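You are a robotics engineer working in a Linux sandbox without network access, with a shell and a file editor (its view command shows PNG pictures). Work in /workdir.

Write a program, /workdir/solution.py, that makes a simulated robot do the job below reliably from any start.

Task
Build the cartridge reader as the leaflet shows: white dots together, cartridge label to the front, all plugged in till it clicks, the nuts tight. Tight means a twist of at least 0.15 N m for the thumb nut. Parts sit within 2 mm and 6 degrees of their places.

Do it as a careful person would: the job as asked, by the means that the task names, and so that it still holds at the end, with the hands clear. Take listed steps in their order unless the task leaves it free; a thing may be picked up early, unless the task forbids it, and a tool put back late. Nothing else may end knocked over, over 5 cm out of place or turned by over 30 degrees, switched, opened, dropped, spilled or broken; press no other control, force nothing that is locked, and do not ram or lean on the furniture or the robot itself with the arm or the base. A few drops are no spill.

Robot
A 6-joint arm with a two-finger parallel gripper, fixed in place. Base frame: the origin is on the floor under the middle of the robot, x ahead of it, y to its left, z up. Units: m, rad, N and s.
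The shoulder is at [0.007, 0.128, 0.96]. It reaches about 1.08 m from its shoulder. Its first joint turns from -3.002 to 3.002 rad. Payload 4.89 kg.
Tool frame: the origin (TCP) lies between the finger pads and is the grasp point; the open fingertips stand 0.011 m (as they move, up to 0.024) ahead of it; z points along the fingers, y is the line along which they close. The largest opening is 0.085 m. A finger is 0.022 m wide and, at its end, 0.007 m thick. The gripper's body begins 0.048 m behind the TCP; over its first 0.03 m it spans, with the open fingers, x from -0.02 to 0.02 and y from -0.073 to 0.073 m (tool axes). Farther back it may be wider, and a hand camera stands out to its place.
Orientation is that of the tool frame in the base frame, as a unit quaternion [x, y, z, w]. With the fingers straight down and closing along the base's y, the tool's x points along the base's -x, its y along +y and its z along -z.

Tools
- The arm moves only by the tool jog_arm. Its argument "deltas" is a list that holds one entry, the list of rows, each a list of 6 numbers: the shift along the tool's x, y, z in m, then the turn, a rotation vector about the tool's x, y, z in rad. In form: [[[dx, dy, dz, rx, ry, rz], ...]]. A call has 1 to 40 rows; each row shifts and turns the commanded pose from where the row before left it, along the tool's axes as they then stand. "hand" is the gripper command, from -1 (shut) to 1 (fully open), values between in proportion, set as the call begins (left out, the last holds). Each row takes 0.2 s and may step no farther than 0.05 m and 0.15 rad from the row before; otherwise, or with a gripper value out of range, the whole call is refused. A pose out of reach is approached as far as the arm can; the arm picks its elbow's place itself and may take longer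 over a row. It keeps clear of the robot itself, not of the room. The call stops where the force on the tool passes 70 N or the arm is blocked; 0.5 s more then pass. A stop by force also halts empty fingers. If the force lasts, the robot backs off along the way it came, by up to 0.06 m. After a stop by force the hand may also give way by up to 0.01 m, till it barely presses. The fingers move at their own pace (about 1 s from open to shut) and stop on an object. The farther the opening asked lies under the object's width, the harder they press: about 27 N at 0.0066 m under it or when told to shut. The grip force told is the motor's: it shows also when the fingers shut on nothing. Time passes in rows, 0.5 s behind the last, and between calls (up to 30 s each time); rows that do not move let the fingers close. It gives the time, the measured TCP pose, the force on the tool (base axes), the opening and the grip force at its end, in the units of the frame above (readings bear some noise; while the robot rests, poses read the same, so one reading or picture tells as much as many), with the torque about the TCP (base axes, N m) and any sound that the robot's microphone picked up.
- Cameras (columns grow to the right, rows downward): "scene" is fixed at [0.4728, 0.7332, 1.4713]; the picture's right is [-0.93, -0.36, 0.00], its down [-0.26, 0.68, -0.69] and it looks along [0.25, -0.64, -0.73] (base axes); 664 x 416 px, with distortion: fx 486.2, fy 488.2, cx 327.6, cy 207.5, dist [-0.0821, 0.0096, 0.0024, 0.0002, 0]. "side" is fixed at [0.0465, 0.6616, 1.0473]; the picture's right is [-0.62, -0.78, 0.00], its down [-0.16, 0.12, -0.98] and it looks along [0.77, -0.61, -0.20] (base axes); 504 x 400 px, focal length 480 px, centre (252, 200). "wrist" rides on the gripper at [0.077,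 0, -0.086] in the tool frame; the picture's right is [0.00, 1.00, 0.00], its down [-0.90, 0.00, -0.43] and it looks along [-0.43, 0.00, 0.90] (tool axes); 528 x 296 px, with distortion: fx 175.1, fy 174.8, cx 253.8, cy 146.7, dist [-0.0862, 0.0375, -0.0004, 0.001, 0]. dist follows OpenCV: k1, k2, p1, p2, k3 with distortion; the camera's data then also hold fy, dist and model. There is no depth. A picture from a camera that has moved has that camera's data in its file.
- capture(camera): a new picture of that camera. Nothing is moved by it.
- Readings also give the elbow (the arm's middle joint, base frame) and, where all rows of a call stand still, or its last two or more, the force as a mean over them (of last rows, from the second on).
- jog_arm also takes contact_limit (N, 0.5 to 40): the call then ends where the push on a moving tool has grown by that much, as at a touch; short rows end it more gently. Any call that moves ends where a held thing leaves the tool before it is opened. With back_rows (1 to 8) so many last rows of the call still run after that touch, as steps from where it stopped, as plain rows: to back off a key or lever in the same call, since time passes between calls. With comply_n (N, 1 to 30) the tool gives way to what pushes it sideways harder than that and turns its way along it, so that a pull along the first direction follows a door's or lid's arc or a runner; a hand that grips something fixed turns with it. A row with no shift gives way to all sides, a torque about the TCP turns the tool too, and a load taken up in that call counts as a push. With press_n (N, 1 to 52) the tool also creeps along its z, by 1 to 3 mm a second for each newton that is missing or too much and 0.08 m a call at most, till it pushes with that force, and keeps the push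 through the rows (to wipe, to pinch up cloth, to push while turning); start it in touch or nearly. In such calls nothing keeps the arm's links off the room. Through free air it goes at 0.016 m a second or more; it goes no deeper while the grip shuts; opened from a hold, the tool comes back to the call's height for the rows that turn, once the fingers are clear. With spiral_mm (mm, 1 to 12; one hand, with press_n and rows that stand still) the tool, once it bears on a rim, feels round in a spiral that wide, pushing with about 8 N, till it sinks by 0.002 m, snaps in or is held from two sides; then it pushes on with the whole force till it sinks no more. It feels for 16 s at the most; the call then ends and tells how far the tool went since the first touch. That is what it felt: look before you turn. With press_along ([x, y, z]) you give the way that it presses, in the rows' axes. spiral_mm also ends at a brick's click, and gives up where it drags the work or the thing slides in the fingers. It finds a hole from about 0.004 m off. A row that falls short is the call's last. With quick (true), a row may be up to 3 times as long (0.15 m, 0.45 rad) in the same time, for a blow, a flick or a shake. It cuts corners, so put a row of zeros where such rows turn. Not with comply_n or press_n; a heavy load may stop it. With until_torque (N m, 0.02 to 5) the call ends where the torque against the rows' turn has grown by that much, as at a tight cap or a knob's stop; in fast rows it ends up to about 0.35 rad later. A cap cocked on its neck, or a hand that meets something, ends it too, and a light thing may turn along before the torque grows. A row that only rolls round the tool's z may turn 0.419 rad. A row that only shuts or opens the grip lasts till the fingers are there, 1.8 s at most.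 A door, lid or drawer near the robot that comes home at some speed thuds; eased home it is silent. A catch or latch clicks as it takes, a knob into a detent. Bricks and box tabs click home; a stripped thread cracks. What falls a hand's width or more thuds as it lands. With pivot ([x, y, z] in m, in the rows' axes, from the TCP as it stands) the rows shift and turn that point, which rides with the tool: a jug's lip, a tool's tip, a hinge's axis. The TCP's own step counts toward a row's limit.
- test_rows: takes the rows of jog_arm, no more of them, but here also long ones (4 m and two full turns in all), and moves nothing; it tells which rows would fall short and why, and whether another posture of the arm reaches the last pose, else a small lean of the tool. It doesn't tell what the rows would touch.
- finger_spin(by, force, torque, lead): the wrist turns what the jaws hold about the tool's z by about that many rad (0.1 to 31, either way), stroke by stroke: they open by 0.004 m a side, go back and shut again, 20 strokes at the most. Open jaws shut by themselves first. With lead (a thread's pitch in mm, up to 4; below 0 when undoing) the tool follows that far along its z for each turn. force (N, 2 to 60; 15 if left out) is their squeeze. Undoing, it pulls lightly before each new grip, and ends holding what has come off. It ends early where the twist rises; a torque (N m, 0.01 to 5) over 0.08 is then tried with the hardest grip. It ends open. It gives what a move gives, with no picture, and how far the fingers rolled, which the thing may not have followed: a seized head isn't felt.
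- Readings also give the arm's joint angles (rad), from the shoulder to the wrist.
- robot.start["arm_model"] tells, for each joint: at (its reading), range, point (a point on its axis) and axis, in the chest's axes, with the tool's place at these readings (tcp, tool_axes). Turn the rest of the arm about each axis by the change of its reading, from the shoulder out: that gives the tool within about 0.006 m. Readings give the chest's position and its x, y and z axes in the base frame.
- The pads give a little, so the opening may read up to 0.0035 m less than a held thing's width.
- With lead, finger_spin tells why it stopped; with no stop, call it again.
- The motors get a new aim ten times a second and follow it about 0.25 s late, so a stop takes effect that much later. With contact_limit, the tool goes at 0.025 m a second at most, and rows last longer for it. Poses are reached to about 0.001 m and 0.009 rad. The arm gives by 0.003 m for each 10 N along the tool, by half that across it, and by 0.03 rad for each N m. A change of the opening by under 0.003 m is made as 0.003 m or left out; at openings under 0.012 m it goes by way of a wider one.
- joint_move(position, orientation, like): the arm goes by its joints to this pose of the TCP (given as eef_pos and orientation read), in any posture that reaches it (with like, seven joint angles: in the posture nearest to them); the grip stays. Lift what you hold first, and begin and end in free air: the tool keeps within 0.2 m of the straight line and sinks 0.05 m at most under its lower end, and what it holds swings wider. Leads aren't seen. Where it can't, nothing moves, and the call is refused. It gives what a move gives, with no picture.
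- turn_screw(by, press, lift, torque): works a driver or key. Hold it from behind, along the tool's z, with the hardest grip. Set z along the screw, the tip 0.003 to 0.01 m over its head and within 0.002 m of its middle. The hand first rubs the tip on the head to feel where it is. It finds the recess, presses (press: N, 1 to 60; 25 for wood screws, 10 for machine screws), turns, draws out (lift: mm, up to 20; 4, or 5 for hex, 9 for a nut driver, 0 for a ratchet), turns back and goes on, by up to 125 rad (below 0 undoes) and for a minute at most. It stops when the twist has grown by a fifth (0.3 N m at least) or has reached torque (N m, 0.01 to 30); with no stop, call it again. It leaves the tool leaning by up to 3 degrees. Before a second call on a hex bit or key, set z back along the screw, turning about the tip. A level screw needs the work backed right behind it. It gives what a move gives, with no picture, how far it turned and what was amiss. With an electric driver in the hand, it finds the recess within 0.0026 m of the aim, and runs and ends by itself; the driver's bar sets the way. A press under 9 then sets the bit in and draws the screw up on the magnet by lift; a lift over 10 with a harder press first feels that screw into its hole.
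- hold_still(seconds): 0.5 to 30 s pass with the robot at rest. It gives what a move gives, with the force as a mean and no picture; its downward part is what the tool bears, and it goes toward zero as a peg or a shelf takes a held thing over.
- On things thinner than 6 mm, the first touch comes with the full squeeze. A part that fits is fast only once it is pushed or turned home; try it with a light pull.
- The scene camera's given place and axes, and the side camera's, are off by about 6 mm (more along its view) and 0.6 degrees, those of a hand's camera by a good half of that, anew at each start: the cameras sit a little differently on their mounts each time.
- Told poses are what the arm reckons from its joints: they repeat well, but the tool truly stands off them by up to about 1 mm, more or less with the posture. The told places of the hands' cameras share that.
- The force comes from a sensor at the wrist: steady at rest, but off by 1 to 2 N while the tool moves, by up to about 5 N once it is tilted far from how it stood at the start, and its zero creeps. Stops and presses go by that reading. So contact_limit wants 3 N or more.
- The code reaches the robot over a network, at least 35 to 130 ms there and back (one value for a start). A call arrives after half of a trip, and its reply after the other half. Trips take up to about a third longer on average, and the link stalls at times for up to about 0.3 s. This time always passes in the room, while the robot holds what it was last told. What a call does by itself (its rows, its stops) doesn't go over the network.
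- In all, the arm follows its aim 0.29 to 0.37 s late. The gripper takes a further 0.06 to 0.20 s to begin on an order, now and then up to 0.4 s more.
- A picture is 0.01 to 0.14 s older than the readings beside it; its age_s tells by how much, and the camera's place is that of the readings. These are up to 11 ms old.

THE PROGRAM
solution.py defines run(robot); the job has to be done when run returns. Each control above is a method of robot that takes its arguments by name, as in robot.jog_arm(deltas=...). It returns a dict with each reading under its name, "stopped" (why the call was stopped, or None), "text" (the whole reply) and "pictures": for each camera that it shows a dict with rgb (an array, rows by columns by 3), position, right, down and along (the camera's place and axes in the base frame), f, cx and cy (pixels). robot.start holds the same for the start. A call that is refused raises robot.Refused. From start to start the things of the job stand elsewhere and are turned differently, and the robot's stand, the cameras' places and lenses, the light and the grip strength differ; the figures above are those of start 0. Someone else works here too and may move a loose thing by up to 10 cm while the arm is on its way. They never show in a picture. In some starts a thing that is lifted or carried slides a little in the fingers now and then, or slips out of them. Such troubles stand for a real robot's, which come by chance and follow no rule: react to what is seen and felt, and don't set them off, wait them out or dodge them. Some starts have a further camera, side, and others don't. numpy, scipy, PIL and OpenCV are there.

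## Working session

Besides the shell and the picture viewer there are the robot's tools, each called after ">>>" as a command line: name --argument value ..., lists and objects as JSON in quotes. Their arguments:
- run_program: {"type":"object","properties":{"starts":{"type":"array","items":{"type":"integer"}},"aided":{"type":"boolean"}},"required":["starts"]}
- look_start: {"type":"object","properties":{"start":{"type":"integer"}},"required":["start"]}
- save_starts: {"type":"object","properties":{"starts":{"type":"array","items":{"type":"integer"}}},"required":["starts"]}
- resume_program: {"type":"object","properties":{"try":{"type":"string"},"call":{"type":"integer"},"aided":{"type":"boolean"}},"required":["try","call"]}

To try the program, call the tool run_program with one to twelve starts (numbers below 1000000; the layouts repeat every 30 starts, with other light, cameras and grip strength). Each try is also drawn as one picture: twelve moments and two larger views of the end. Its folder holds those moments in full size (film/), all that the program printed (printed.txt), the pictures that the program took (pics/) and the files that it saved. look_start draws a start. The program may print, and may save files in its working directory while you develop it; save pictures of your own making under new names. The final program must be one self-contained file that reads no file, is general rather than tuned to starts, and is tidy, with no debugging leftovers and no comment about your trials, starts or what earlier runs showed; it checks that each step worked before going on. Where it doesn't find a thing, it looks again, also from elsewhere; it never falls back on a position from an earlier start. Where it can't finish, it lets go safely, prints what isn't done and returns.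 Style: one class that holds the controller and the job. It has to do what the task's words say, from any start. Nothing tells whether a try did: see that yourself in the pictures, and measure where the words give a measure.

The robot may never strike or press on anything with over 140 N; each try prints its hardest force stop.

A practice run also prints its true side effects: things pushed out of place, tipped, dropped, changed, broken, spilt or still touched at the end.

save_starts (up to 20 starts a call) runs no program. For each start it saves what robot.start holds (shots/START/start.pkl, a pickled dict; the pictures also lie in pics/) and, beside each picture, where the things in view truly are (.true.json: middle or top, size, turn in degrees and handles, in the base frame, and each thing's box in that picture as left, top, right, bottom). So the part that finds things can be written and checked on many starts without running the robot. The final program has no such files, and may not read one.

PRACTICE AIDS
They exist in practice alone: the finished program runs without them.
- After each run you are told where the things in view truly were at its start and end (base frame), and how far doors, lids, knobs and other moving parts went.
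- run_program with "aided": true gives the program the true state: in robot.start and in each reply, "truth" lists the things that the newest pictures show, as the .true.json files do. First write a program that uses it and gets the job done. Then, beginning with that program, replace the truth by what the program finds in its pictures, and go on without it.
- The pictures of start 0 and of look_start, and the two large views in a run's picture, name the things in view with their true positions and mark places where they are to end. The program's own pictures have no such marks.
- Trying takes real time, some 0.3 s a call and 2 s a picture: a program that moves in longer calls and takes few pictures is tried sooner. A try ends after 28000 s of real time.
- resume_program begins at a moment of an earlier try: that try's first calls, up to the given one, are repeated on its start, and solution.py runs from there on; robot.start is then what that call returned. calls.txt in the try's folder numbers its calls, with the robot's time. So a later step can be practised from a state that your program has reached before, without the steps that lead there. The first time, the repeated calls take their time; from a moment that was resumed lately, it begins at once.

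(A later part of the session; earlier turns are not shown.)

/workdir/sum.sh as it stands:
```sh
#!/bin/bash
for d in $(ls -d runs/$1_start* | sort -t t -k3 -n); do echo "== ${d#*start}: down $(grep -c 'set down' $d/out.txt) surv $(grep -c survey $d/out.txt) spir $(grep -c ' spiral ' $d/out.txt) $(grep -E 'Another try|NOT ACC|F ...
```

>>> run_program --starts '[38,42,45,46,47,50,53,55,56,57,58,59]' --aided true

```text
start 38: the program ran to its end; ended at 1567 s after 1201 calls; force stops 0; side effects: none; picture: runs/033_start38/film.png
truly, at the start (base frame, m): spacer middle [0.583, 0.178, 0.749], turned 121.0 degrees; spacer middle [0.631, 0.301, 0.749], turned -5.0 degrees; spacer middle [0.586, 0.086, 0.749], turned 23.0 degrees; spacer middle [0.648, 0.088, 0.749], turned -110.0 degrees; reader board middle [0.8, 0.401, 0.771], turned -90.0 degrees; clear cover middle [0.832, -0.025, 0.761], turned -69.0 degrees; memory chip middle [0.712, 0.353, 0.748], turned 97.0 degrees; memory chip middle [0.62, 0.166, 0.749], turned 107.0 degrees; controller module middle [0.567, 0.42, 0.749], turned -161.0 degrees; display module middle [0.704, 0.496, 0.75], turned -113.0 degrees; thumb nut middle [0.685, 0.046, 0.75], turned -90.0 degrees; thumb nut middle [0.685, -0.009, 0.75], turned -90.0 degrees; thumb nut middle [0.625, 0.046, 0.75], turned -90.0 degrees; thumb nut middle [0.625, -0.009, 0.75], turned -90.0 degrees; menu knob middle [0.635, -0.175, 0.747], turned 42.0 degrees; game cartridge middle [0.685, -0.076, 0.773], turned -90.0 degrees
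truly, at the end (base frame, m): spacer middle [0.683, 0.112, 0.759], turned 119.0 degrees; spacer middle [0.787, 0.111, 0.759], turned 4.0 degrees; spacer middle [0.788, 0.261, 0.759], turned 178.0 degrees; spacer middle [0.684, 0.262, 0.759], turned -115.0 degrees; reader board middle [0.735, 0.186, 0.784], turned -90.0 degrees; clear cover middle [0.735, 0.187, 0.783], turned -90.0 degrees; memory chip middle [0.708, 0.229, 0.77], turned -90.0 degrees; memory chip middle [0.744, 0.228, 0.77], turned -90.0 degrees; controller module middle [0.743, 0.176, 0.774], turned -90.0 degrees; display module middle [0.705, 0.177, 0.774], turned -90.0 degrees; thumb nut middle [0.787, 0.261, 0.801], turned -76.0 degrees; thumb nut middle [0.683, 0.261, 0.801], turned -57.0 degrees; thumb nut middle [0.683, 0.111, 0.801], turned -74.0 degrees; thumb nut middle [0.787, 0.111, 0.801], turned -81.0 degrees; menu knob middle [0.723, 0.136, 0.8], turned 48.0 degrees; game cartridge middle [0.817, 0.165, 0.771], turned -92.0 degrees

start 42: the program ran to its end; ended at 1799 s after 1295 calls; force stops 0; side effects: none; picture: runs/033_start42/film.png
truly, at the start (base frame, m): spacer middle [0.562, 0.121, 0.749], turned 134.0 degrees; spacer middle [0.535, 0.183, 0.749], turned -165.0 degrees; spacer middle [0.593, 0.137, 0.749], turned -74.0 degrees; spacer middle [0.538, 0.228, 0.749], turned 52.0 degrees; reader board middle [0.75, 0.251, 0.771], turned -90.0 degrees; clear cover middle [0.75, -0.179, 0.761], turned -90.0 degrees; memory chip middle [0.627, 0.181, 0.748], turned 158.0 degrees; memory chip middle [0.575, 0.186, 0.748], turned 90.0 degrees; controller module middle [0.567, 0.329, 0.751], turned 169.0 degrees; display module middle [0.611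, 0.265, 0.75], turned -135.0 degrees; thumb nut middle [0.635, -0.104, 0.75], turned -90.0 degrees; thumb nut middle [0.635, -0.159, 0.75], turned -90.0 degrees; thumb nut middle [0.575, -0.104, 0.75], turned -90.0 degrees; thumb nut middle [0.575, -0.159, 0.75], turned -90.0 degrees; menu knob middle [0.668, -0.294, 0.749], turned -12.0 degrees; game cartridge middle [0.635, -0.226, 0.773], turned -90.0 degrees
truly, at the end (base frame, m): spacer middle [0.741, -0.052, 0.759], turned 117.0 degrees; spacer middle [0.637, -0.046, 0.759], turned -71.0 degrees; spacer middle [0.749, 0.098, 0.759], turned -64.0 degrees; reader board middle [0.693, 0.026, 0.784], turned -93.0 degrees; clear cover middle [0.693, 0.026, 0.783], turned -93.0 degrees; memory chip middle [0.667, 0.07, 0.77], turned -94.0 degrees; memory chip middle [0.703, 0.068, 0.77], turned -93.0 degrees; controller module middle [0.7, 0.016, 0.774], turned -93.0 degrees; display module middle [0.662, 0.018, 0.774], turned -93.0 degrees; thumb nut middle [0.749, 0.098, 0.801], turned -96.0 degrees; thumb nut middle [0.646, 0.104, 0.801], turned -75.0 degrees; thumb nut middle [0.637, -0.046, 0.801], turned -56.0 degrees; thumb nut middle [0.741, -0.052, 0.801], turned -100.0 degrees; menu knob middle [0.678, -0.023, 0.8], turned 40.0 degrees; game cartridge middle [0.728, -0.018, 0.802], turned -77.0 degrees; reader base middle [0.693, 0.026, 0.772], turned -93.0 degrees

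start 45: the program ran to its end; ended at 578 s after 412 calls; force stops 0; side effects: none; picture: runs/033_start45/film.png
truly, at the start (base frame, m): spacer middle [0.611, -0.021, 0.749], turned 0.0 degrees; spacer middle [0.532, -0.071, 0.749], turned 42.0 degrees; spacer middle [0.543, 0.111, 0.749], turned -147.0 degrees; spacer middle [0.586, 0.143, 0.749], turned -158.0 degrees; reader board middle [0.75, 0.301, 0.771], turned -90.0 degrees; clear cover middle [0.75, -0.129, 0.761], turned -90.0 degrees; memory chip middle [0.635, 0.236, 0.748], turned -90.0 degrees; memory chip middle [0.528, 0.007, 0.748], turned -151.0 degrees; controller module middle [0.635, 0.311, 0.751], turned -90.0 degrees; display module middle [0.531, 0.358, 0.75], turned 138.0 degrees; thumb nut middle [0.635, -0.054, 0.75], turned -90.0 degrees; thumb nut middle [0.635, -0.109, 0.75], turned -90.0 degrees; thumb nut middle [0.575, -0.054, 0.75], turned -90.0 degrees; thumb nut middle [0.588, -0.108, 0.75], turned -3.0 degrees; menu knob middle [0.598, -0.267, 0.747], turned 177.0 degrees; game cartridge middle [0.635, -0.176, 0.773], turned -90.0 degrees
truly, at the end (base frame, m): reader board middle [0.686, 0.086, 0.784], turned -90.0 degrees; clear cover middle [0.75, -0.129, 0.761], turned -90.0 degrees; memory chip middle [0.658, 0.128, 0.77], turned -90.0 degrees; memory chip middle [0.694, 0.128, 0.77], turned -90.0 degrees; controller module middle [0.635, 0.311, 0.751], turned -90.0 degrees; display module middle [0.582, 0.123, 0.75], turned 130.0 degrees; thumb nut middle [0.635, -0.054, 0.75], turned -90.0 degrees; thumb nut middle [0.635, -0.109, 0.75], turned -90.0 degrees; thumb nut middle [0.575, -0.054, 0.75], turned -90.0 degrees; thumb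 nut middle [0.588, -0.108, 0.75], turned -3.0 degrees; menu knob middle [0.598, -0.267, 0.747], turned 177.0 degrees; game cartridge middle [0.635, -0.176, 0.773], turned -90.0 degrees; reader base middle [0.685, 0.086, 0.772], turned -90.0 degrees; reader kit mat middle [0.675, 0.086, 0.746], turned -90.0 degrees; cartridge reader leaflet middle [1.002, 0.048, 0.873], turned -107.0 degrees

start 46: the program ran to its end; ended at 381 s after 295 calls; force stops 0; side effects: none; picture: runs/033_start46/film.png
truly, at the start (base frame, m): spacer middle [0.604, 0.172, 0.749], turned -138.0 degrees; spacer middle [0.638, 0.01, 0.749], turned 143.0 degrees; spacer middle [0.571, 0.047, 0.747], turned 71.0 degrees; spacer middle [0.584, -0.015, 0.749], turned -57.0 degrees; reader board middle [0.8, 0.301, 0.771], turned -90.0 degrees; clear cover middle [0.8, -0.129, 0.761], turned -90.0 degrees; memory chip middle [0.67, 0.234, 0.748], turned -99.0 degrees; memory chip middle [0.591, 0.262, 0.748], turned -31.0 degrees; controller module middle [0.711, 0.305, 0.751], turned -86.0 degrees; display module middle [0.589, 0.395, 0.75], turned -66.0 degrees; thumb nut middle [0.685, -0.054, 0.75], turned -90.0 degrees; thumb nut middle [0.685, -0.109, 0.75], turned -90.0 degrees; thumb nut middle [0.64, -0.038, 0.75], turned -34.0 degrees; thumb nut middle [0.638, -0.109, 0.75], turned -159.0 degrees; menu knob middle [0.688, -0.243, 0.749], turned -112.0 degrees; game cartridge middle [0.685, -0.176, 0.773], turned -90.0 degrees
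truly, at the end (base frame, m): spacer middle [0.646, 0.18, 0.75], turned 146.0 degrees; spacer middle [0.638, 0.01, 0.749], turned 143.0 degrees; spacer middle [0.571, 0.047, 0.747], turned 71.0 degrees; spacer middle [0.584, -0.015, 0.749], turned -57.0 degrees; reader board middle [0.8, 0.301, 0.771], turned -90.0 degrees; clear cover middle [0.8, -0.129, 0.761], turned -90.0 degrees; memory chip middle [0.67, 0.234, 0.748], turned -99.0 degrees; memory chip middle [0.591, 0.262, 0.748], turned -31.0 degrees; controller module middle [0.711, 0.305, 0.751], turned -86.0 degrees; display module middle [0.589, 0.395, 0.75], turned -66.0 degrees; thumb nut middle [0.685, -0.054, 0.75], turned -90.0 degrees; thumb nut middle [0.685, -0.109, 0.75], turned -90.0 degrees; thumb nut middle [0.64, -0.038, 0.75], turned -34.0 degrees; thumb nut middle [0.638, -0.109, 0.75], turned -159.0 degrees; menu knob middle [0.688, -0.243, 0.749], turned -112.0 degrees; game cartridge middle [0.685, -0.176, 0.773], turned -90.0 degrees

start 47: the program ran to its end; ended at 2887 s after 2278 calls; force stops 0; side effects: none; picture: runs/033_start47/film.png
truly, at the start (base frame, m): spacer middle [0.698, 0.081, 0.749], turned -61.0 degrees; spacer middle [0.694, 0.003, 0.749], turned -7.0 degrees; spacer middle [0.728, 0.251, 0.749], turned 25.0 degrees; spacer middle [0.743, 0.066, 0.749], turned -143.0 degrees; reader board middle [0.9, 0.351, 0.771], turned -90.0 degrees; clear cover middle [0.887, -0.067, 0.761], turned -98.0 degrees; memory chip middle [0.771, 0.259, 0.748], turned -178.0 degrees; memory chip middle [0.667, 0.285, 0.746], turned -125.0 degrees; controller module middle [0.785, 0.361, 0.751], turned -90.0 degrees; display module middle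 [0.671, 0.394, 0.748], turned 67.0 degrees; thumb nut middle [0.785, -0.004, 0.75], turned -90.0 degrees; thumb nut middle [0.785, -0.059, 0.75], turned -90.0 degrees; thumb nut middle [0.725, -0.004, 0.75], turned -90.0 degrees; thumb nut middle [0.71, -0.053, 0.75], turned 56.0 degrees; menu knob middle [0.704, -0.103, 0.751], turned 54.0 degrees; game cartridge middle [0.785, -0.126, 0.773], turned -90.0 degrees
truly, at the end (base frame, m): reader board middle [0.835, 0.136, 0.784], turned -90.0 degrees; clear cover middle [0.887, -0.067, 0.761], turned -98.0 degrees; memory chip middle [0.775, 0.287, 0.748], turned -53.0 degrees; memory chip middle [0.843, 0.178, 0.77], turned -90.0 degrees; controller module middle [0.785, 0.361, 0.751], turned -90.0 degrees; display module middle [0.671, 0.395, 0.748], turned 66.0 degrees; thumb nut middle [0.785, -0.004, 0.75], turned -90.0 degrees; thumb nut middle [0.785, -0.059, 0.75], turned -90.0 degrees; thumb nut middle [0.725, -0.004, 0.75], turned -90.0 degrees; thumb nut middle [0.71, -0.053, 0.75], turned 56.0 degrees; menu knob middle [0.704, -0.103, 0.751], turned 54.0 degrees; game cartridge middle [0.785, -0.126, 0.773], turned -90.0 degrees; reader base middle [0.835, 0.136, 0.772], turned -90.0 degrees; reader kit mat middle [0.825, 0.136, 0.746], turned -90.0 degrees; cartridge reader leaflet middle [1.143, 0.207, 0.873], turned -92.0 degrees

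start 50: the program ran to its end; ended at 825 s after 591 calls; force stops 0; side effects: none; picture: runs/033_start50/film.png
truly, at the start (base frame, m): spacer middle [0.542, 0.121, 0.749], turned -171.0 degrees; spacer middle [0.52, 0.186, 0.748], turned 140.0 degrees; spacer middle [0.563, 0.201, 0.749], turned -99.0 degrees; spacer middle [0.518, 0.338, 0.747], turned -80.0 degrees; reader board middle [0.75, 0.401, 0.771], turned -90.0 degrees; clear cover middle [0.75, -0.029, 0.761], turned -90.0 degrees; memory chip middle [0.635, 0.336, 0.748], turned -90.0 degrees; memory chip middle [0.594, 0.341, 0.748], turned -116.0 degrees; controller module middle [0.522, 0.407, 0.748], turned -95.0 degrees; display module middle [0.599, 0.413, 0.75], turned 125.0 degrees; thumb nut middle [0.635, 0.046, 0.75], turned -90.0 degrees; thumb nut middle [0.635, -0.009, 0.75], turned -90.0 degrees; thumb nut middle [0.575, 0.046, 0.75], turned -90.0 degrees; thumb nut middle [0.588, -0.012, 0.75], turned -152.0 degrees; menu knob middle [0.594, -0.178, 0.747], turned 124.0 degrees; game cartridge middle [0.635, -0.076, 0.773], turned -90.0 degrees
truly, at the end (base frame, m): spacer middle [0.632, 0.261, 0.759], turned -170.0 degrees; spacer middle [0.611, 0.281, 0.749], turned -159.0 degrees; spacer middle [0.737, 0.112, 0.759], turned -106.0 degrees; spacer middle [0.634, 0.111, 0.759], turned -48.0 degrees; reader board middle [0.683, 0.241, 0.799], turned -102.0 degrees; clear cover middle [0.75, -0.029, 0.761], turned -90.0 degrees; memory chip middle [0.635, 0.336, 0.748], turned -90.0 degrees; memory chip middle [0.594, 0.341, 0.748], turned -116.0 degrees; controller module middle [0.522, 0.407, 0.748], turned -95.0 degrees; display module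 middle [0.599, 0.413, 0.75], turned 125.0 degrees; thumb nut middle [0.635, 0.046, 0.75], turned -90.0 degrees; thumb nut middle [0.635, -0.009, 0.75], turned -90.0 degrees; thumb nut middle [0.575, 0.046, 0.75], turned -90.0 degrees; thumb nut middle [0.588, -0.012, 0.75], turned -152.0 degrees; menu knob middle [0.594, -0.178, 0.747], turned 124.0 degrees; game cartridge middle [0.635, -0.076, 0.773], turned -90.0 degrees

start 53: the program ran to its end; ended at 1635 s after 1229 calls; force stops 0; side effects: none; picture: runs/033_start53/film.png
truly, at the start (base frame, m): spacer middle [0.605, 0.159, 0.749], turned 72.0 degrees; spacer middle [0.604, 0.074, 0.749], turned 119.0 degrees; spacer middle [0.564, 0.189, 0.746], turned -97.0 degrees; spacer middle [0.586, 0.236, 0.749], turned 40.0 degrees; reader board middle [0.8, 0.351, 0.771], turned -90.0 degrees; clear cover middle [0.826, -0.079, 0.759], turned 165.0 degrees; memory chip middle [0.677, 0.259, 0.748], turned 22.0 degrees; memory chip middle [0.583, 0.306, 0.748], turned -21.0 degrees; controller module middle [0.685, 0.361, 0.751], turned -90.0 degrees; display module middle [0.589, 0.368, 0.75], turned 67.0 degrees; thumb nut middle [0.685, -0.004, 0.75], turned -90.0 degrees; thumb nut middle [0.685, -0.059, 0.75], turned -90.0 degrees; thumb nut middle [0.644, 0.003, 0.75], turned 77.0 degrees; thumb nut middle [0.625, -0.059, 0.75], turned -90.0 degrees; menu knob middle [0.618, -0.223, 0.747], turned 131.0 degrees; game cartridge middle [0.685, -0.126, 0.773], turned -90.0 degrees
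truly, at the end (base frame, m): spacer middle [0.684, 0.061, 0.759], turned 67.0 degrees; spacer middle [0.789, 0.211, 0.759], turned 108.0 degrees; spacer middle [0.685, 0.211, 0.759], turned 59.0 degrees; spacer middle [0.788, 0.061, 0.759], turned 33.0 degrees; reader board middle [0.737, 0.136, 0.784], turned -90.0 degrees; clear cover middle [0.737, 0.136, 0.783], turned -90.0 degrees; memory chip middle [0.745, 0.178, 0.77], turned -90.0 degrees; memory chip middle [0.709, 0.178, 0.77], turned -90.0 degrees; controller module middle [0.744, 0.126, 0.775], turned -90.0 degrees; display module middle [0.706, 0.126, 0.774], turned -90.0 degrees; thumb nut middle [0.788, 0.211, 0.801], turned -80.0 degrees; thumb nut middle [0.684, 0.061, 0.801], turned 13.0 degrees; thumb nut middle [0.788, 0.061, 0.801], turned 80.0 degrees; thumb nut middle [0.685, 0.211, 0.801], turned -86.0 degrees; menu knob middle [0.724, 0.086, 0.8], turned 114.0 degrees; game cartridge middle [0.777, 0.136, 0.798], turned -91.0 degrees

start 55: the program ran to its end; ended at 889 s after 670 calls; force stops 0; side effects: none; picture: runs/033_start55/film.png
truly, at the start (base frame, m): spacer middle [0.487, 0.151, 0.749], turned 152.0 degrees; spacer middle [0.487, 0.055, 0.749], turned -78.0 degrees; spacer middle [0.535, -0.031, 0.749], turned 1.0 degrees; spacer middle [0.467, -0.122, 0.745], turned -9.0 degrees; reader board middle [0.72, 0.262, 0.771], turned 144.0 degrees; clear cover middle [0.7, -0.179, 0.761], turned -90.0 degrees; memory chip middle [0.585, 0.164, 0.748], turned -89.0 degrees; memory chip middle [0.53, 0.045, 0.748], turned 4.0 degrees; controller module middle [0.574, 0.255, 0.751], turned 136.0 degrees; display module middle [0.494, 0.328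, 0.75], turned 104.0 degrees; thumb nut middle [0.595, -0.088, 0.75], turned 94.0 degrees; thumb nut middle [0.585, -0.159, 0.75], turned -90.0 degrees; thumb nut middle [0.518, -0.095, 0.75], turned 54.0 degrees; thumb nut middle [0.525, -0.159, 0.75], turned -90.0 degrees; menu knob middle [0.477, -0.34, 0.747], turned 96.0 degrees; game cartridge middle [0.585, -0.226, 0.773], turned -90.0 degrees
truly, at the end (base frame, m): spacer middle [0.584, 0.111, 0.759], turned 157.0 degrees; reader board middle [0.636, 0.036, 0.784], turned -90.0 degrees; clear cover middle [0.7, -0.179, 0.761], turned -90.0 degrees; memory chip middle [0.644, 0.078, 0.77], turned -90.0 degrees; memory chip middle [0.608, 0.078, 0.77], turned -90.0 degrees; controller module middle [0.574, 0.255, 0.751], turned 136.0 degrees; display module middle [0.612, 0.055, 0.774], turned 101.0 degrees; thumb nut middle [0.595, -0.088, 0.75], turned 94.0 degrees; thumb nut middle [0.585, -0.159, 0.75], turned -90.0 degrees; thumb nut middle [0.518, -0.095, 0.75], turned 53.0 degrees; thumb nut middle [0.525, -0.159, 0.75], turned -90.0 degrees; menu knob middle [0.477, -0.34, 0.747], turned 96.0 degrees; game cartridge middle [0.585, -0.226, 0.773], turned -90.0 degrees; reader base middle [0.635, 0.036, 0.772], turned -90.0 degrees; reader kit mat middle [0.625, 0.036, 0.746], turned -90.0 degrees; cartridge reader leaflet middle [0.95, -0.041, 0.873], turned -91.0 degrees

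start 56: the program ran to its end; ended at 787 s after 605 calls; force stops 0; side effects: none; picture: runs/033_start56/film.png
truly, at the start (base frame, m): spacer middle [0.731, -0.024, 0.749], turned -39.0 degrees; spacer middle [0.682, 0.213, 0.749], turned -41.0 degrees; spacer middle [0.65, 0.098, 0.749], turned 165.0 degrees; spacer middle [0.638, 0.005, 0.749], turned 33.0 degrees; reader board middle [0.85, 0.301, 0.771], turned -90.0 degrees; clear cover middle [0.85, -0.129, 0.761], turned -90.0 degrees; memory chip middle [0.735, 0.236, 0.748], turned -90.0 degrees; memory chip middle [0.63, 0.242, 0.746], turned 88.0 degrees; controller module middle [0.648, 0.408, 0.75], turned 26.0 degrees; display module middle [0.742, 0.364, 0.75], turned -20.0 degrees; thumb nut middle [0.748, -0.067, 0.75], turned 179.0 degrees; thumb nut middle [0.735, -0.109, 0.75], turned -90.0 degrees; thumb nut middle [0.657, -0.056, 0.75], turned 9.0 degrees; thumb nut middle [0.675, -0.109, 0.75], turned -90.0 degrees; menu knob middle [0.646, -0.162, 0.751], turned -144.0 degrees; game cartridge middle [0.735, -0.176, 0.773], turned -90.0 degrees
truly, at the end (base frame, m): reader board middle [0.786, 0.085, 0.784], turned -90.0 degrees; clear cover middle [0.85, -0.129, 0.761], turned -90.0 degrees; memory chip middle [0.794, 0.127, 0.77], turned -90.0 degrees; memory chip middle [0.758, 0.127, 0.77], turned -90.0 degrees; controller module middle [0.778, 0.186, 0.753], turned -169.0 degrees; display module middle [0.756, 0.075, 0.774], turned -90.0 degrees; thumb nut middle [0.748, -0.067, 0.75], turned 179.0 degrees; thumb nut middle [0.735, -0.109, 0.75], turned -90.0 degrees; thumb nut middle [0.657, -0.056, 0.75], turned 9.0 degrees; thumb nut middle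 [0.675, -0.109, 0.75], turned -90.0 degrees; menu knob middle [0.646, -0.162, 0.751], turned -144.0 degrees; game cartridge middle [0.735, -0.176, 0.773], turned -90.0 degrees; reader base middle [0.785, 0.086, 0.772], turned -90.0 degrees; reader kit mat middle [0.775, 0.086, 0.746], turned -90.0 degrees; cartridge reader leaflet middle [1.126, 0.15, 0.873], turned -97.0 degrees

start 57: the program ran to its end; ended at 2093 s after 1746 calls; force stops 0; side effects: none; picture: runs/033_start57/film.png
truly, at the start (base frame, m): spacer middle [0.477, 0.068, 0.749], turned 82.0 degrees; spacer middle [0.478, 0.126, 0.749], turned -72.0 degrees; spacer middle [0.483, 0.014, 0.749], turned 4.0 degrees; spacer middle [0.536, 0.0, 0.749], turned 21.0 degrees; reader board middle [0.716, 0.233, 0.771], turned 159.0 degrees; clear cover middle [0.7, -0.179, 0.761], turned -90.0 degrees; memory chip middle [0.587, 0.155, 0.748], turned -17.0 degrees; memory chip middle [0.472, 0.183, 0.748], turned -138.0 degrees; controller module middle [0.585, 0.261, 0.751], turned -90.0 degrees; display module middle [0.494, 0.302, 0.75], turned 82.0 degrees; thumb nut middle [0.585, -0.104, 0.75], turned -90.0 degrees; thumb nut middle [0.585, -0.159, 0.75], turned -90.0 degrees; thumb nut middle [0.525, -0.104, 0.75], turned -90.0 degrees; thumb nut middle [0.505, -0.179, 0.75], turned -53.0 degrees; menu knob middle [0.702, -0.316, 0.747], turned 25.0 degrees; game cartridge middle [0.585, -0.226, 0.773], turned -90.0 degrees
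truly, at the end (base frame, m): spacer middle [0.687, 0.111, 0.759], turned 91.0 degrees; spacer middle [0.583, 0.111, 0.759], turned -72.0 degrees; spacer middle [0.583, -0.039, 0.759], turned 5.0 degrees; spacer middle [0.687, -0.039, 0.759], turned 9.0 degrees; reader board middle [0.636, 0.036, 0.784], turned -90.0 degrees; clear cover middle [0.7, -0.179, 0.761], turned -90.0 degrees; memory chip middle [0.644, 0.078, 0.77], turned -90.0 degrees; memory chip middle [0.615, 0.103, 0.773], turned -133.0 degrees; controller module middle [0.585, 0.261, 0.751], turned -90.0 degrees; display module middle [0.494, 0.302, 0.75], turned 82.0 degrees; thumb nut middle [0.585, -0.104, 0.75], turned -90.0 degrees; thumb nut middle [0.585, -0.159, 0.75], turned -90.0 degrees; thumb nut middle [0.525, -0.104, 0.75], turned -90.0 degrees; thumb nut middle [0.505, -0.179, 0.75], turned -53.0 degrees; menu knob middle [0.702, -0.316, 0.747], turned 25.0 degrees; game cartridge middle [0.585, -0.226, 0.773], turned -90.0 degrees

start 58: the program ran to its end; ended at 707 s after 553 calls; force stops 0; side effects: none; picture: runs/033_start58/film.png
truly, at the start (base frame, m): spacer middle [0.615, 0.228, 0.745], turned 90.0 degrees; spacer middle [0.64, 0.074, 0.749], turned 76.0 degrees; spacer middle [0.634, 0.386, 0.749], turned -16.0 degrees; spacer middle [0.635, 0.111, 0.749], turned 119.0 degrees; reader board middle [0.85, 0.401, 0.771], turned -90.0 degrees; clear cover middle [0.878, -0.023, 0.761], turned -63.0 degrees; memory chip middle [0.722, 0.35, 0.748], turned 19.0 degrees; memory chip middle [0.686, 0.285, 0.748], turned 116.0 degrees; controller module middle [0.749, 0.457, 0.751], turned -153.0 degrees; display module middle [0.675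, 0.411, 0.75], turned -90.0 degrees; thumb nut middle [0.726, 0.033, 0.75], turned 8.0 degrees; thumb nut middle [0.735, -0.009, 0.75], turned -90.0 degrees; thumb nut middle [0.675, 0.046, 0.75], turned -90.0 degrees; thumb nut middle [0.691, -0.023, 0.75], turned -104.0 degrees; menu knob middle [0.63, -0.125, 0.751], turned 161.0 degrees; game cartridge middle [0.735, -0.076, 0.773], turned -90.0 degrees
truly, at the end (base frame, m): spacer middle [0.734, 0.112, 0.759], turned 111.0 degrees; spacer middle [0.837, 0.111, 0.759], turned 63.0 degrees; spacer middle [0.838, 0.262, 0.759], turned -24.0 degrees; spacer middle [0.734, 0.261, 0.759], turned 113.0 degrees; reader board middle [0.786, 0.186, 0.784], turned -90.0 degrees; clear cover middle [0.878, -0.023, 0.761], turned -63.0 degrees; memory chip middle [0.794, 0.228, 0.77], turned -90.0 degrees; memory chip middle [0.758, 0.228, 0.77], turned -90.0 degrees; controller module middle [0.784, 0.257, 0.775], turned -176.0 degrees; display module middle [0.756, 0.176, 0.774], turned -90.0 degrees; thumb nut middle [0.726, 0.033, 0.75], turned 8.0 degrees; thumb nut middle [0.735, -0.009, 0.75], turned -90.0 degrees; thumb nut middle [0.675, 0.046, 0.75], turned -90.0 degrees; thumb nut middle [0.691, -0.023, 0.75], turned -104.0 degrees; menu knob middle [0.63, -0.125, 0.751], turned 161.0 degrees; game cartridge middle [0.735, -0.076, 0.773], turned -90.0 degrees

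start 59: the program ran to its end; ended at 2228 s after 1678 calls; force stops 0; side effects: none; picture: runs/033_start59/film.png
truly, at the start (base frame, m): spacer middle [0.637, 0.117, 0.749], turned -137.0 degrees; spacer middle [0.584, 0.067, 0.749], turned -119.0 degrees; spacer middle [0.597, 0.229, 0.749], turned -174.0 degrees; spacer middle [0.644, 0.15, 0.749], turned -150.0 degrees; reader board middle [0.8, 0.351, 0.771], turned -90.0 degrees; clear cover middle [0.8, -0.079, 0.761], turned -90.0 degrees; memory chip middle [0.685, 0.286, 0.748], turned -90.0 degrees; memory chip middle [0.59, 0.14, 0.748], turned -130.0 degrees; controller module middle [0.604, 0.422, 0.751], turned -168.0 degrees; display module middle [0.581, 0.361, 0.748], turned 83.0 degrees; thumb nut middle [0.685, -0.004, 0.75], turned -90.0 degrees; thumb nut middle [0.685, -0.059, 0.75], turned -90.0 degrees; thumb nut middle [0.608, 0.002, 0.75], turned -124.0 degrees; thumb nut middle [0.625, -0.059, 0.75], turned -90.0 degrees; menu knob middle [0.73, -0.252, 0.747], turned -72.0 degrees; game cartridge middle [0.685, -0.126, 0.773], turned -90.0 degrees
truly, at the end (base frame, m): spacer middle [0.788, 0.211, 0.759], turned -139.0 degrees; spacer middle [0.788, 0.061, 0.759], turned -115.0 degrees; spacer middle [0.683, 0.061, 0.759], turned 168.0 degrees; spacer middle [0.684, 0.211, 0.759], turned -154.0 degrees; reader board middle [0.735, 0.136, 0.784], turned -90.0 degrees; clear cover middle [0.8, -0.079, 0.761], turned -90.0 degrees; memory chip middle [0.743, 0.178, 0.77], turned -90.0 degrees; memory chip middle [0.664, 0.168, 0.748], turned -90.0 degrees; controller module middle [0.604, 0.422, 0.751], turned -168.0 degrees; display module middle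 [0.581, 0.361, 0.748], turned 83.0 degrees; thumb nut middle [0.685, -0.004, 0.75], turned -90.0 degrees; thumb nut middle [0.685, -0.059, 0.75], turned -90.0 degrees; thumb nut middle [0.608, 0.002, 0.75], turned -124.0 degrees; thumb nut middle [0.625, -0.059, 0.75], turned -90.0 degrees; menu knob middle [0.73, -0.252, 0.747], turned -72.0 degrees; game cartridge middle [0.685, -0.126, 0.773], turned -90.0 degrees
```

```bash
cd /workdir; ./sum.sh 033
```

```text
== 38: down 6 surv 8 spir 2 spacer: injected drop.|NA inf|board: injected drop.|NA inf|chip: the grip missed it.|NA inf|chip: the grip missed it.|NA inf|nut: injected drop.|NA inf|nut: the grip missed it.|NA inf|knob: injected drop.|NA inf|cartridge: injected drop.|NA inf|Not finished: the cartridge wasn't found.|
== 42: down 4 surv 5 spir 0 spacer: injected drop.|NA inf|spacer: it slipped out of the fingers.|NA inf|board: injected drop.|NA 3.0|board: the grip missed it.|NA inf|controller: the grip missed it.|NA inf|nut: injected drop.|NA inf|nut: it slipped out of the fingers.|NA inf|nut: the grip missed it.|NA inf|knob: injected drop.|NA inf|cartridge: injected drop.|NA inf|cartridge: the grip missed it.|NA inf|cartridge: the grip missed it.|NA inf|cartridge: the grip missed it.|NA inf|cartridge: the grip missed it.|NA inf|cartridge: the grip missed it.|NA inf|cartridge: the grip missed it.|NA inf|cartridge: the grip missed it.|NA inf|cartridge: the grip missed it.|NA inf|cartridge: the grip missed it.|NA inf|Not finished: the cartridge couldn't be put in its place.|
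== 45: down 0 surv 4 spir 0 spacer: the grip missed it.|NA inf|display: injected drop.|NA inf|Not finished: the display wasn't found.|
== 46: down 0 surv 1 spir 0 spacer: injected drop.|NA inf|spacer: the grip missed it.|NA inf|spacer: the grip missed it.|NA inf|spacer: the grip missed it.|NA inf|spacer: the grip missed it.|NA inf|spacer: the grip missed it.|NA inf|spacer: the grip missed it.|NA inf|spacer: the grip missed it.|NA inf|spacer: the grip missed it.|NA inf|spacer: the grip missed it.|NA inf|Not finished: the spacer couldn't be put in its place.|
== 47: down 5 surv 53 spir 0 spacer: the grip missed it.|NA inf|board: injected drop.|NA inf|chip: injected drop.|NA inf|chip: the fingers met something.|NA inf|chip: the fingers met something.|NA inf|chip: the fingers met something.|NA inf|chip: the fingers met something.|NA inf|chip: the fingers met something.|NA inf|chip: the fingers met something.|NA inf|chip: the fingers met something.|NA inf|chip: the fingers met something.|NA inf|chip: the fingers met something.|NA inf|chip: the fingers met something.|NA inf|Not finished: the chip couldn't be put in its place.|
== 50: down 2 surv 10 spir 0 spacer: injected drop.|board: injected drop.|NA 3.1|board: the fingers met something.|NA 2.5|board: the fingers met something.|NA 2.5|board: the fingers met something.|NA 2.8|board: the fingers met something.|NA 3.3|board: the fingers met something.|NA 2.8|board: the fingers met something.|NA 2.4|board: the fingers met something.|NA 2.7|board: the fingers met something.|NA 2.6|board: the fingers met something.|NA 2.4|Not finished: the board couldn't be put in its place.|
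== 53: down 6 surv 8 spir 0 spacer: the grip missed it.|NA inf|board: injected drop.|NA 2.7|board: the grip missed it.|NA 3.0|board: the fingers met something.|NA inf|chip: injected drop.|NA inf|nut: injected drop.|NA inf|nut: the grip missed it.|NA inf|knob: injected drop.|NA inf|cartridge: injected drop.|NA inf|FINISHED|
== 55: down 4 surv 1 spir 0 spacer: injected drop.|NA inf|chip: it sits askew in the fingers.|NA inf|display: it slipped out of the fingers.|NA inf|display: the grip missed it.|NA inf|display: the grip missed it.|NA inf|display: the grip missed it.|NA inf|display: the grip missed it.|NA inf|display: the grip missed it.|NA inf|display: the grip missed it.|NA inf|display: the grip missed it.|NA inf|display: the grip missed it.|NA inf|display: the grip missed it.|NA inf|Not finished: the display couldn't be put in its place.|
== 56: down 3 surv 4 spir 0 board: it slipped out of the fingers.|NA inf|display: it slipped out of the fingers.|NA inf|controller: injected drop.|NA inf|Not finished: the controller wasn't found.|
== 57: down 2 surv 41 spir 0 board: injected drop.|NA inf|chip: injected drop.|NA inf|chip: the fingers met something.|NA inf|chip: the fingers met something.|NA inf|chip: the fingers met something.|NA inf|chip: the fingers met something.|NA inf|chip: the fingers met something.|NA inf|chip: the fingers met something.|NA inf|chip: the fingers met something.|NA inf|chip: the fingers met something.|NA inf|chip: the fingers met something.|NA inf|chip: the fingers met something.|NA inf|Not finished: the chip couldn't be put in its place.|
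== 58: down 1 surv 5 spir 0 controller: injected drop.|NA inf|controller: the fingers met something.|NA inf|Not finished: the controller wasn't found.|
== 59: down 0 surv 37 spir 0 chip: injected drop.|NA inf|chip: the fingers met something.|NA inf|chip: the fingers met something.|NA inf|chip: the fingers met something.|NA inf|chip: the fingers met something.|NA inf|chip: the grip missed it.|NA inf|chip: the grip missed it.|NA inf|chip: the grip missed it.|NA inf|chip: the fingers met something.|NA inf|chip: the grip missed it.|NA inf|chip: the fingers met something.|NA inf|Not finished: the chip couldn't be put in its place.|
```

```bash
cd /workdir && ls && wc -l head.py job.py dev.py
```

```text
P0.npy
a.txt
b.txt
ba0.py
cam.py
cases.py
d0.npy
dev.py
devbase.py
dims.json
dims_base.json
dims_cartridge.json
dims_chip.json
dims_controller.json
dims_cover.json
dims_display.json
dims_knob.json
dims_nut.json
dims_spacer.json
ds.py
e.py
eyes.pkl
geo.py
head.py
head_v1.py
head_v2.py
head_v3.py
head_v4.py
job.py
job_v1.py
job_v2.py
job_v3.py
job_v4.py
lay.py
lg.py
lib.py
lib2.py
main.py
mk.sh
models.py
mon.py
out.txt
ov.py
pics
plates.pkl
plug.py
pv.py
runs
sh.sh
sheet.py
shots
sol_024.py
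solution.py
start0
sum.sh
t1.py
t10.py
t11.py
t12.py
t13.py
t14.py
t15.py
t16.py
t17.py
t18.py
t19.py
t2.py
t20.py
t21.py
t22.py
t23.py
t24.py
t25.py
t26.py
t27.py
t28.py
t29.py
t3.py
t30.py
t31.py
t32.py
t33.py
t34.py
t35.py
t36.py
t37.py
t38.py
t4.py
t5.py
t6.py
t7.py
t8.py
t9.py
tr.py
v
  497 head.py
  807 job.py
  159 dev.py
 1463 total
```

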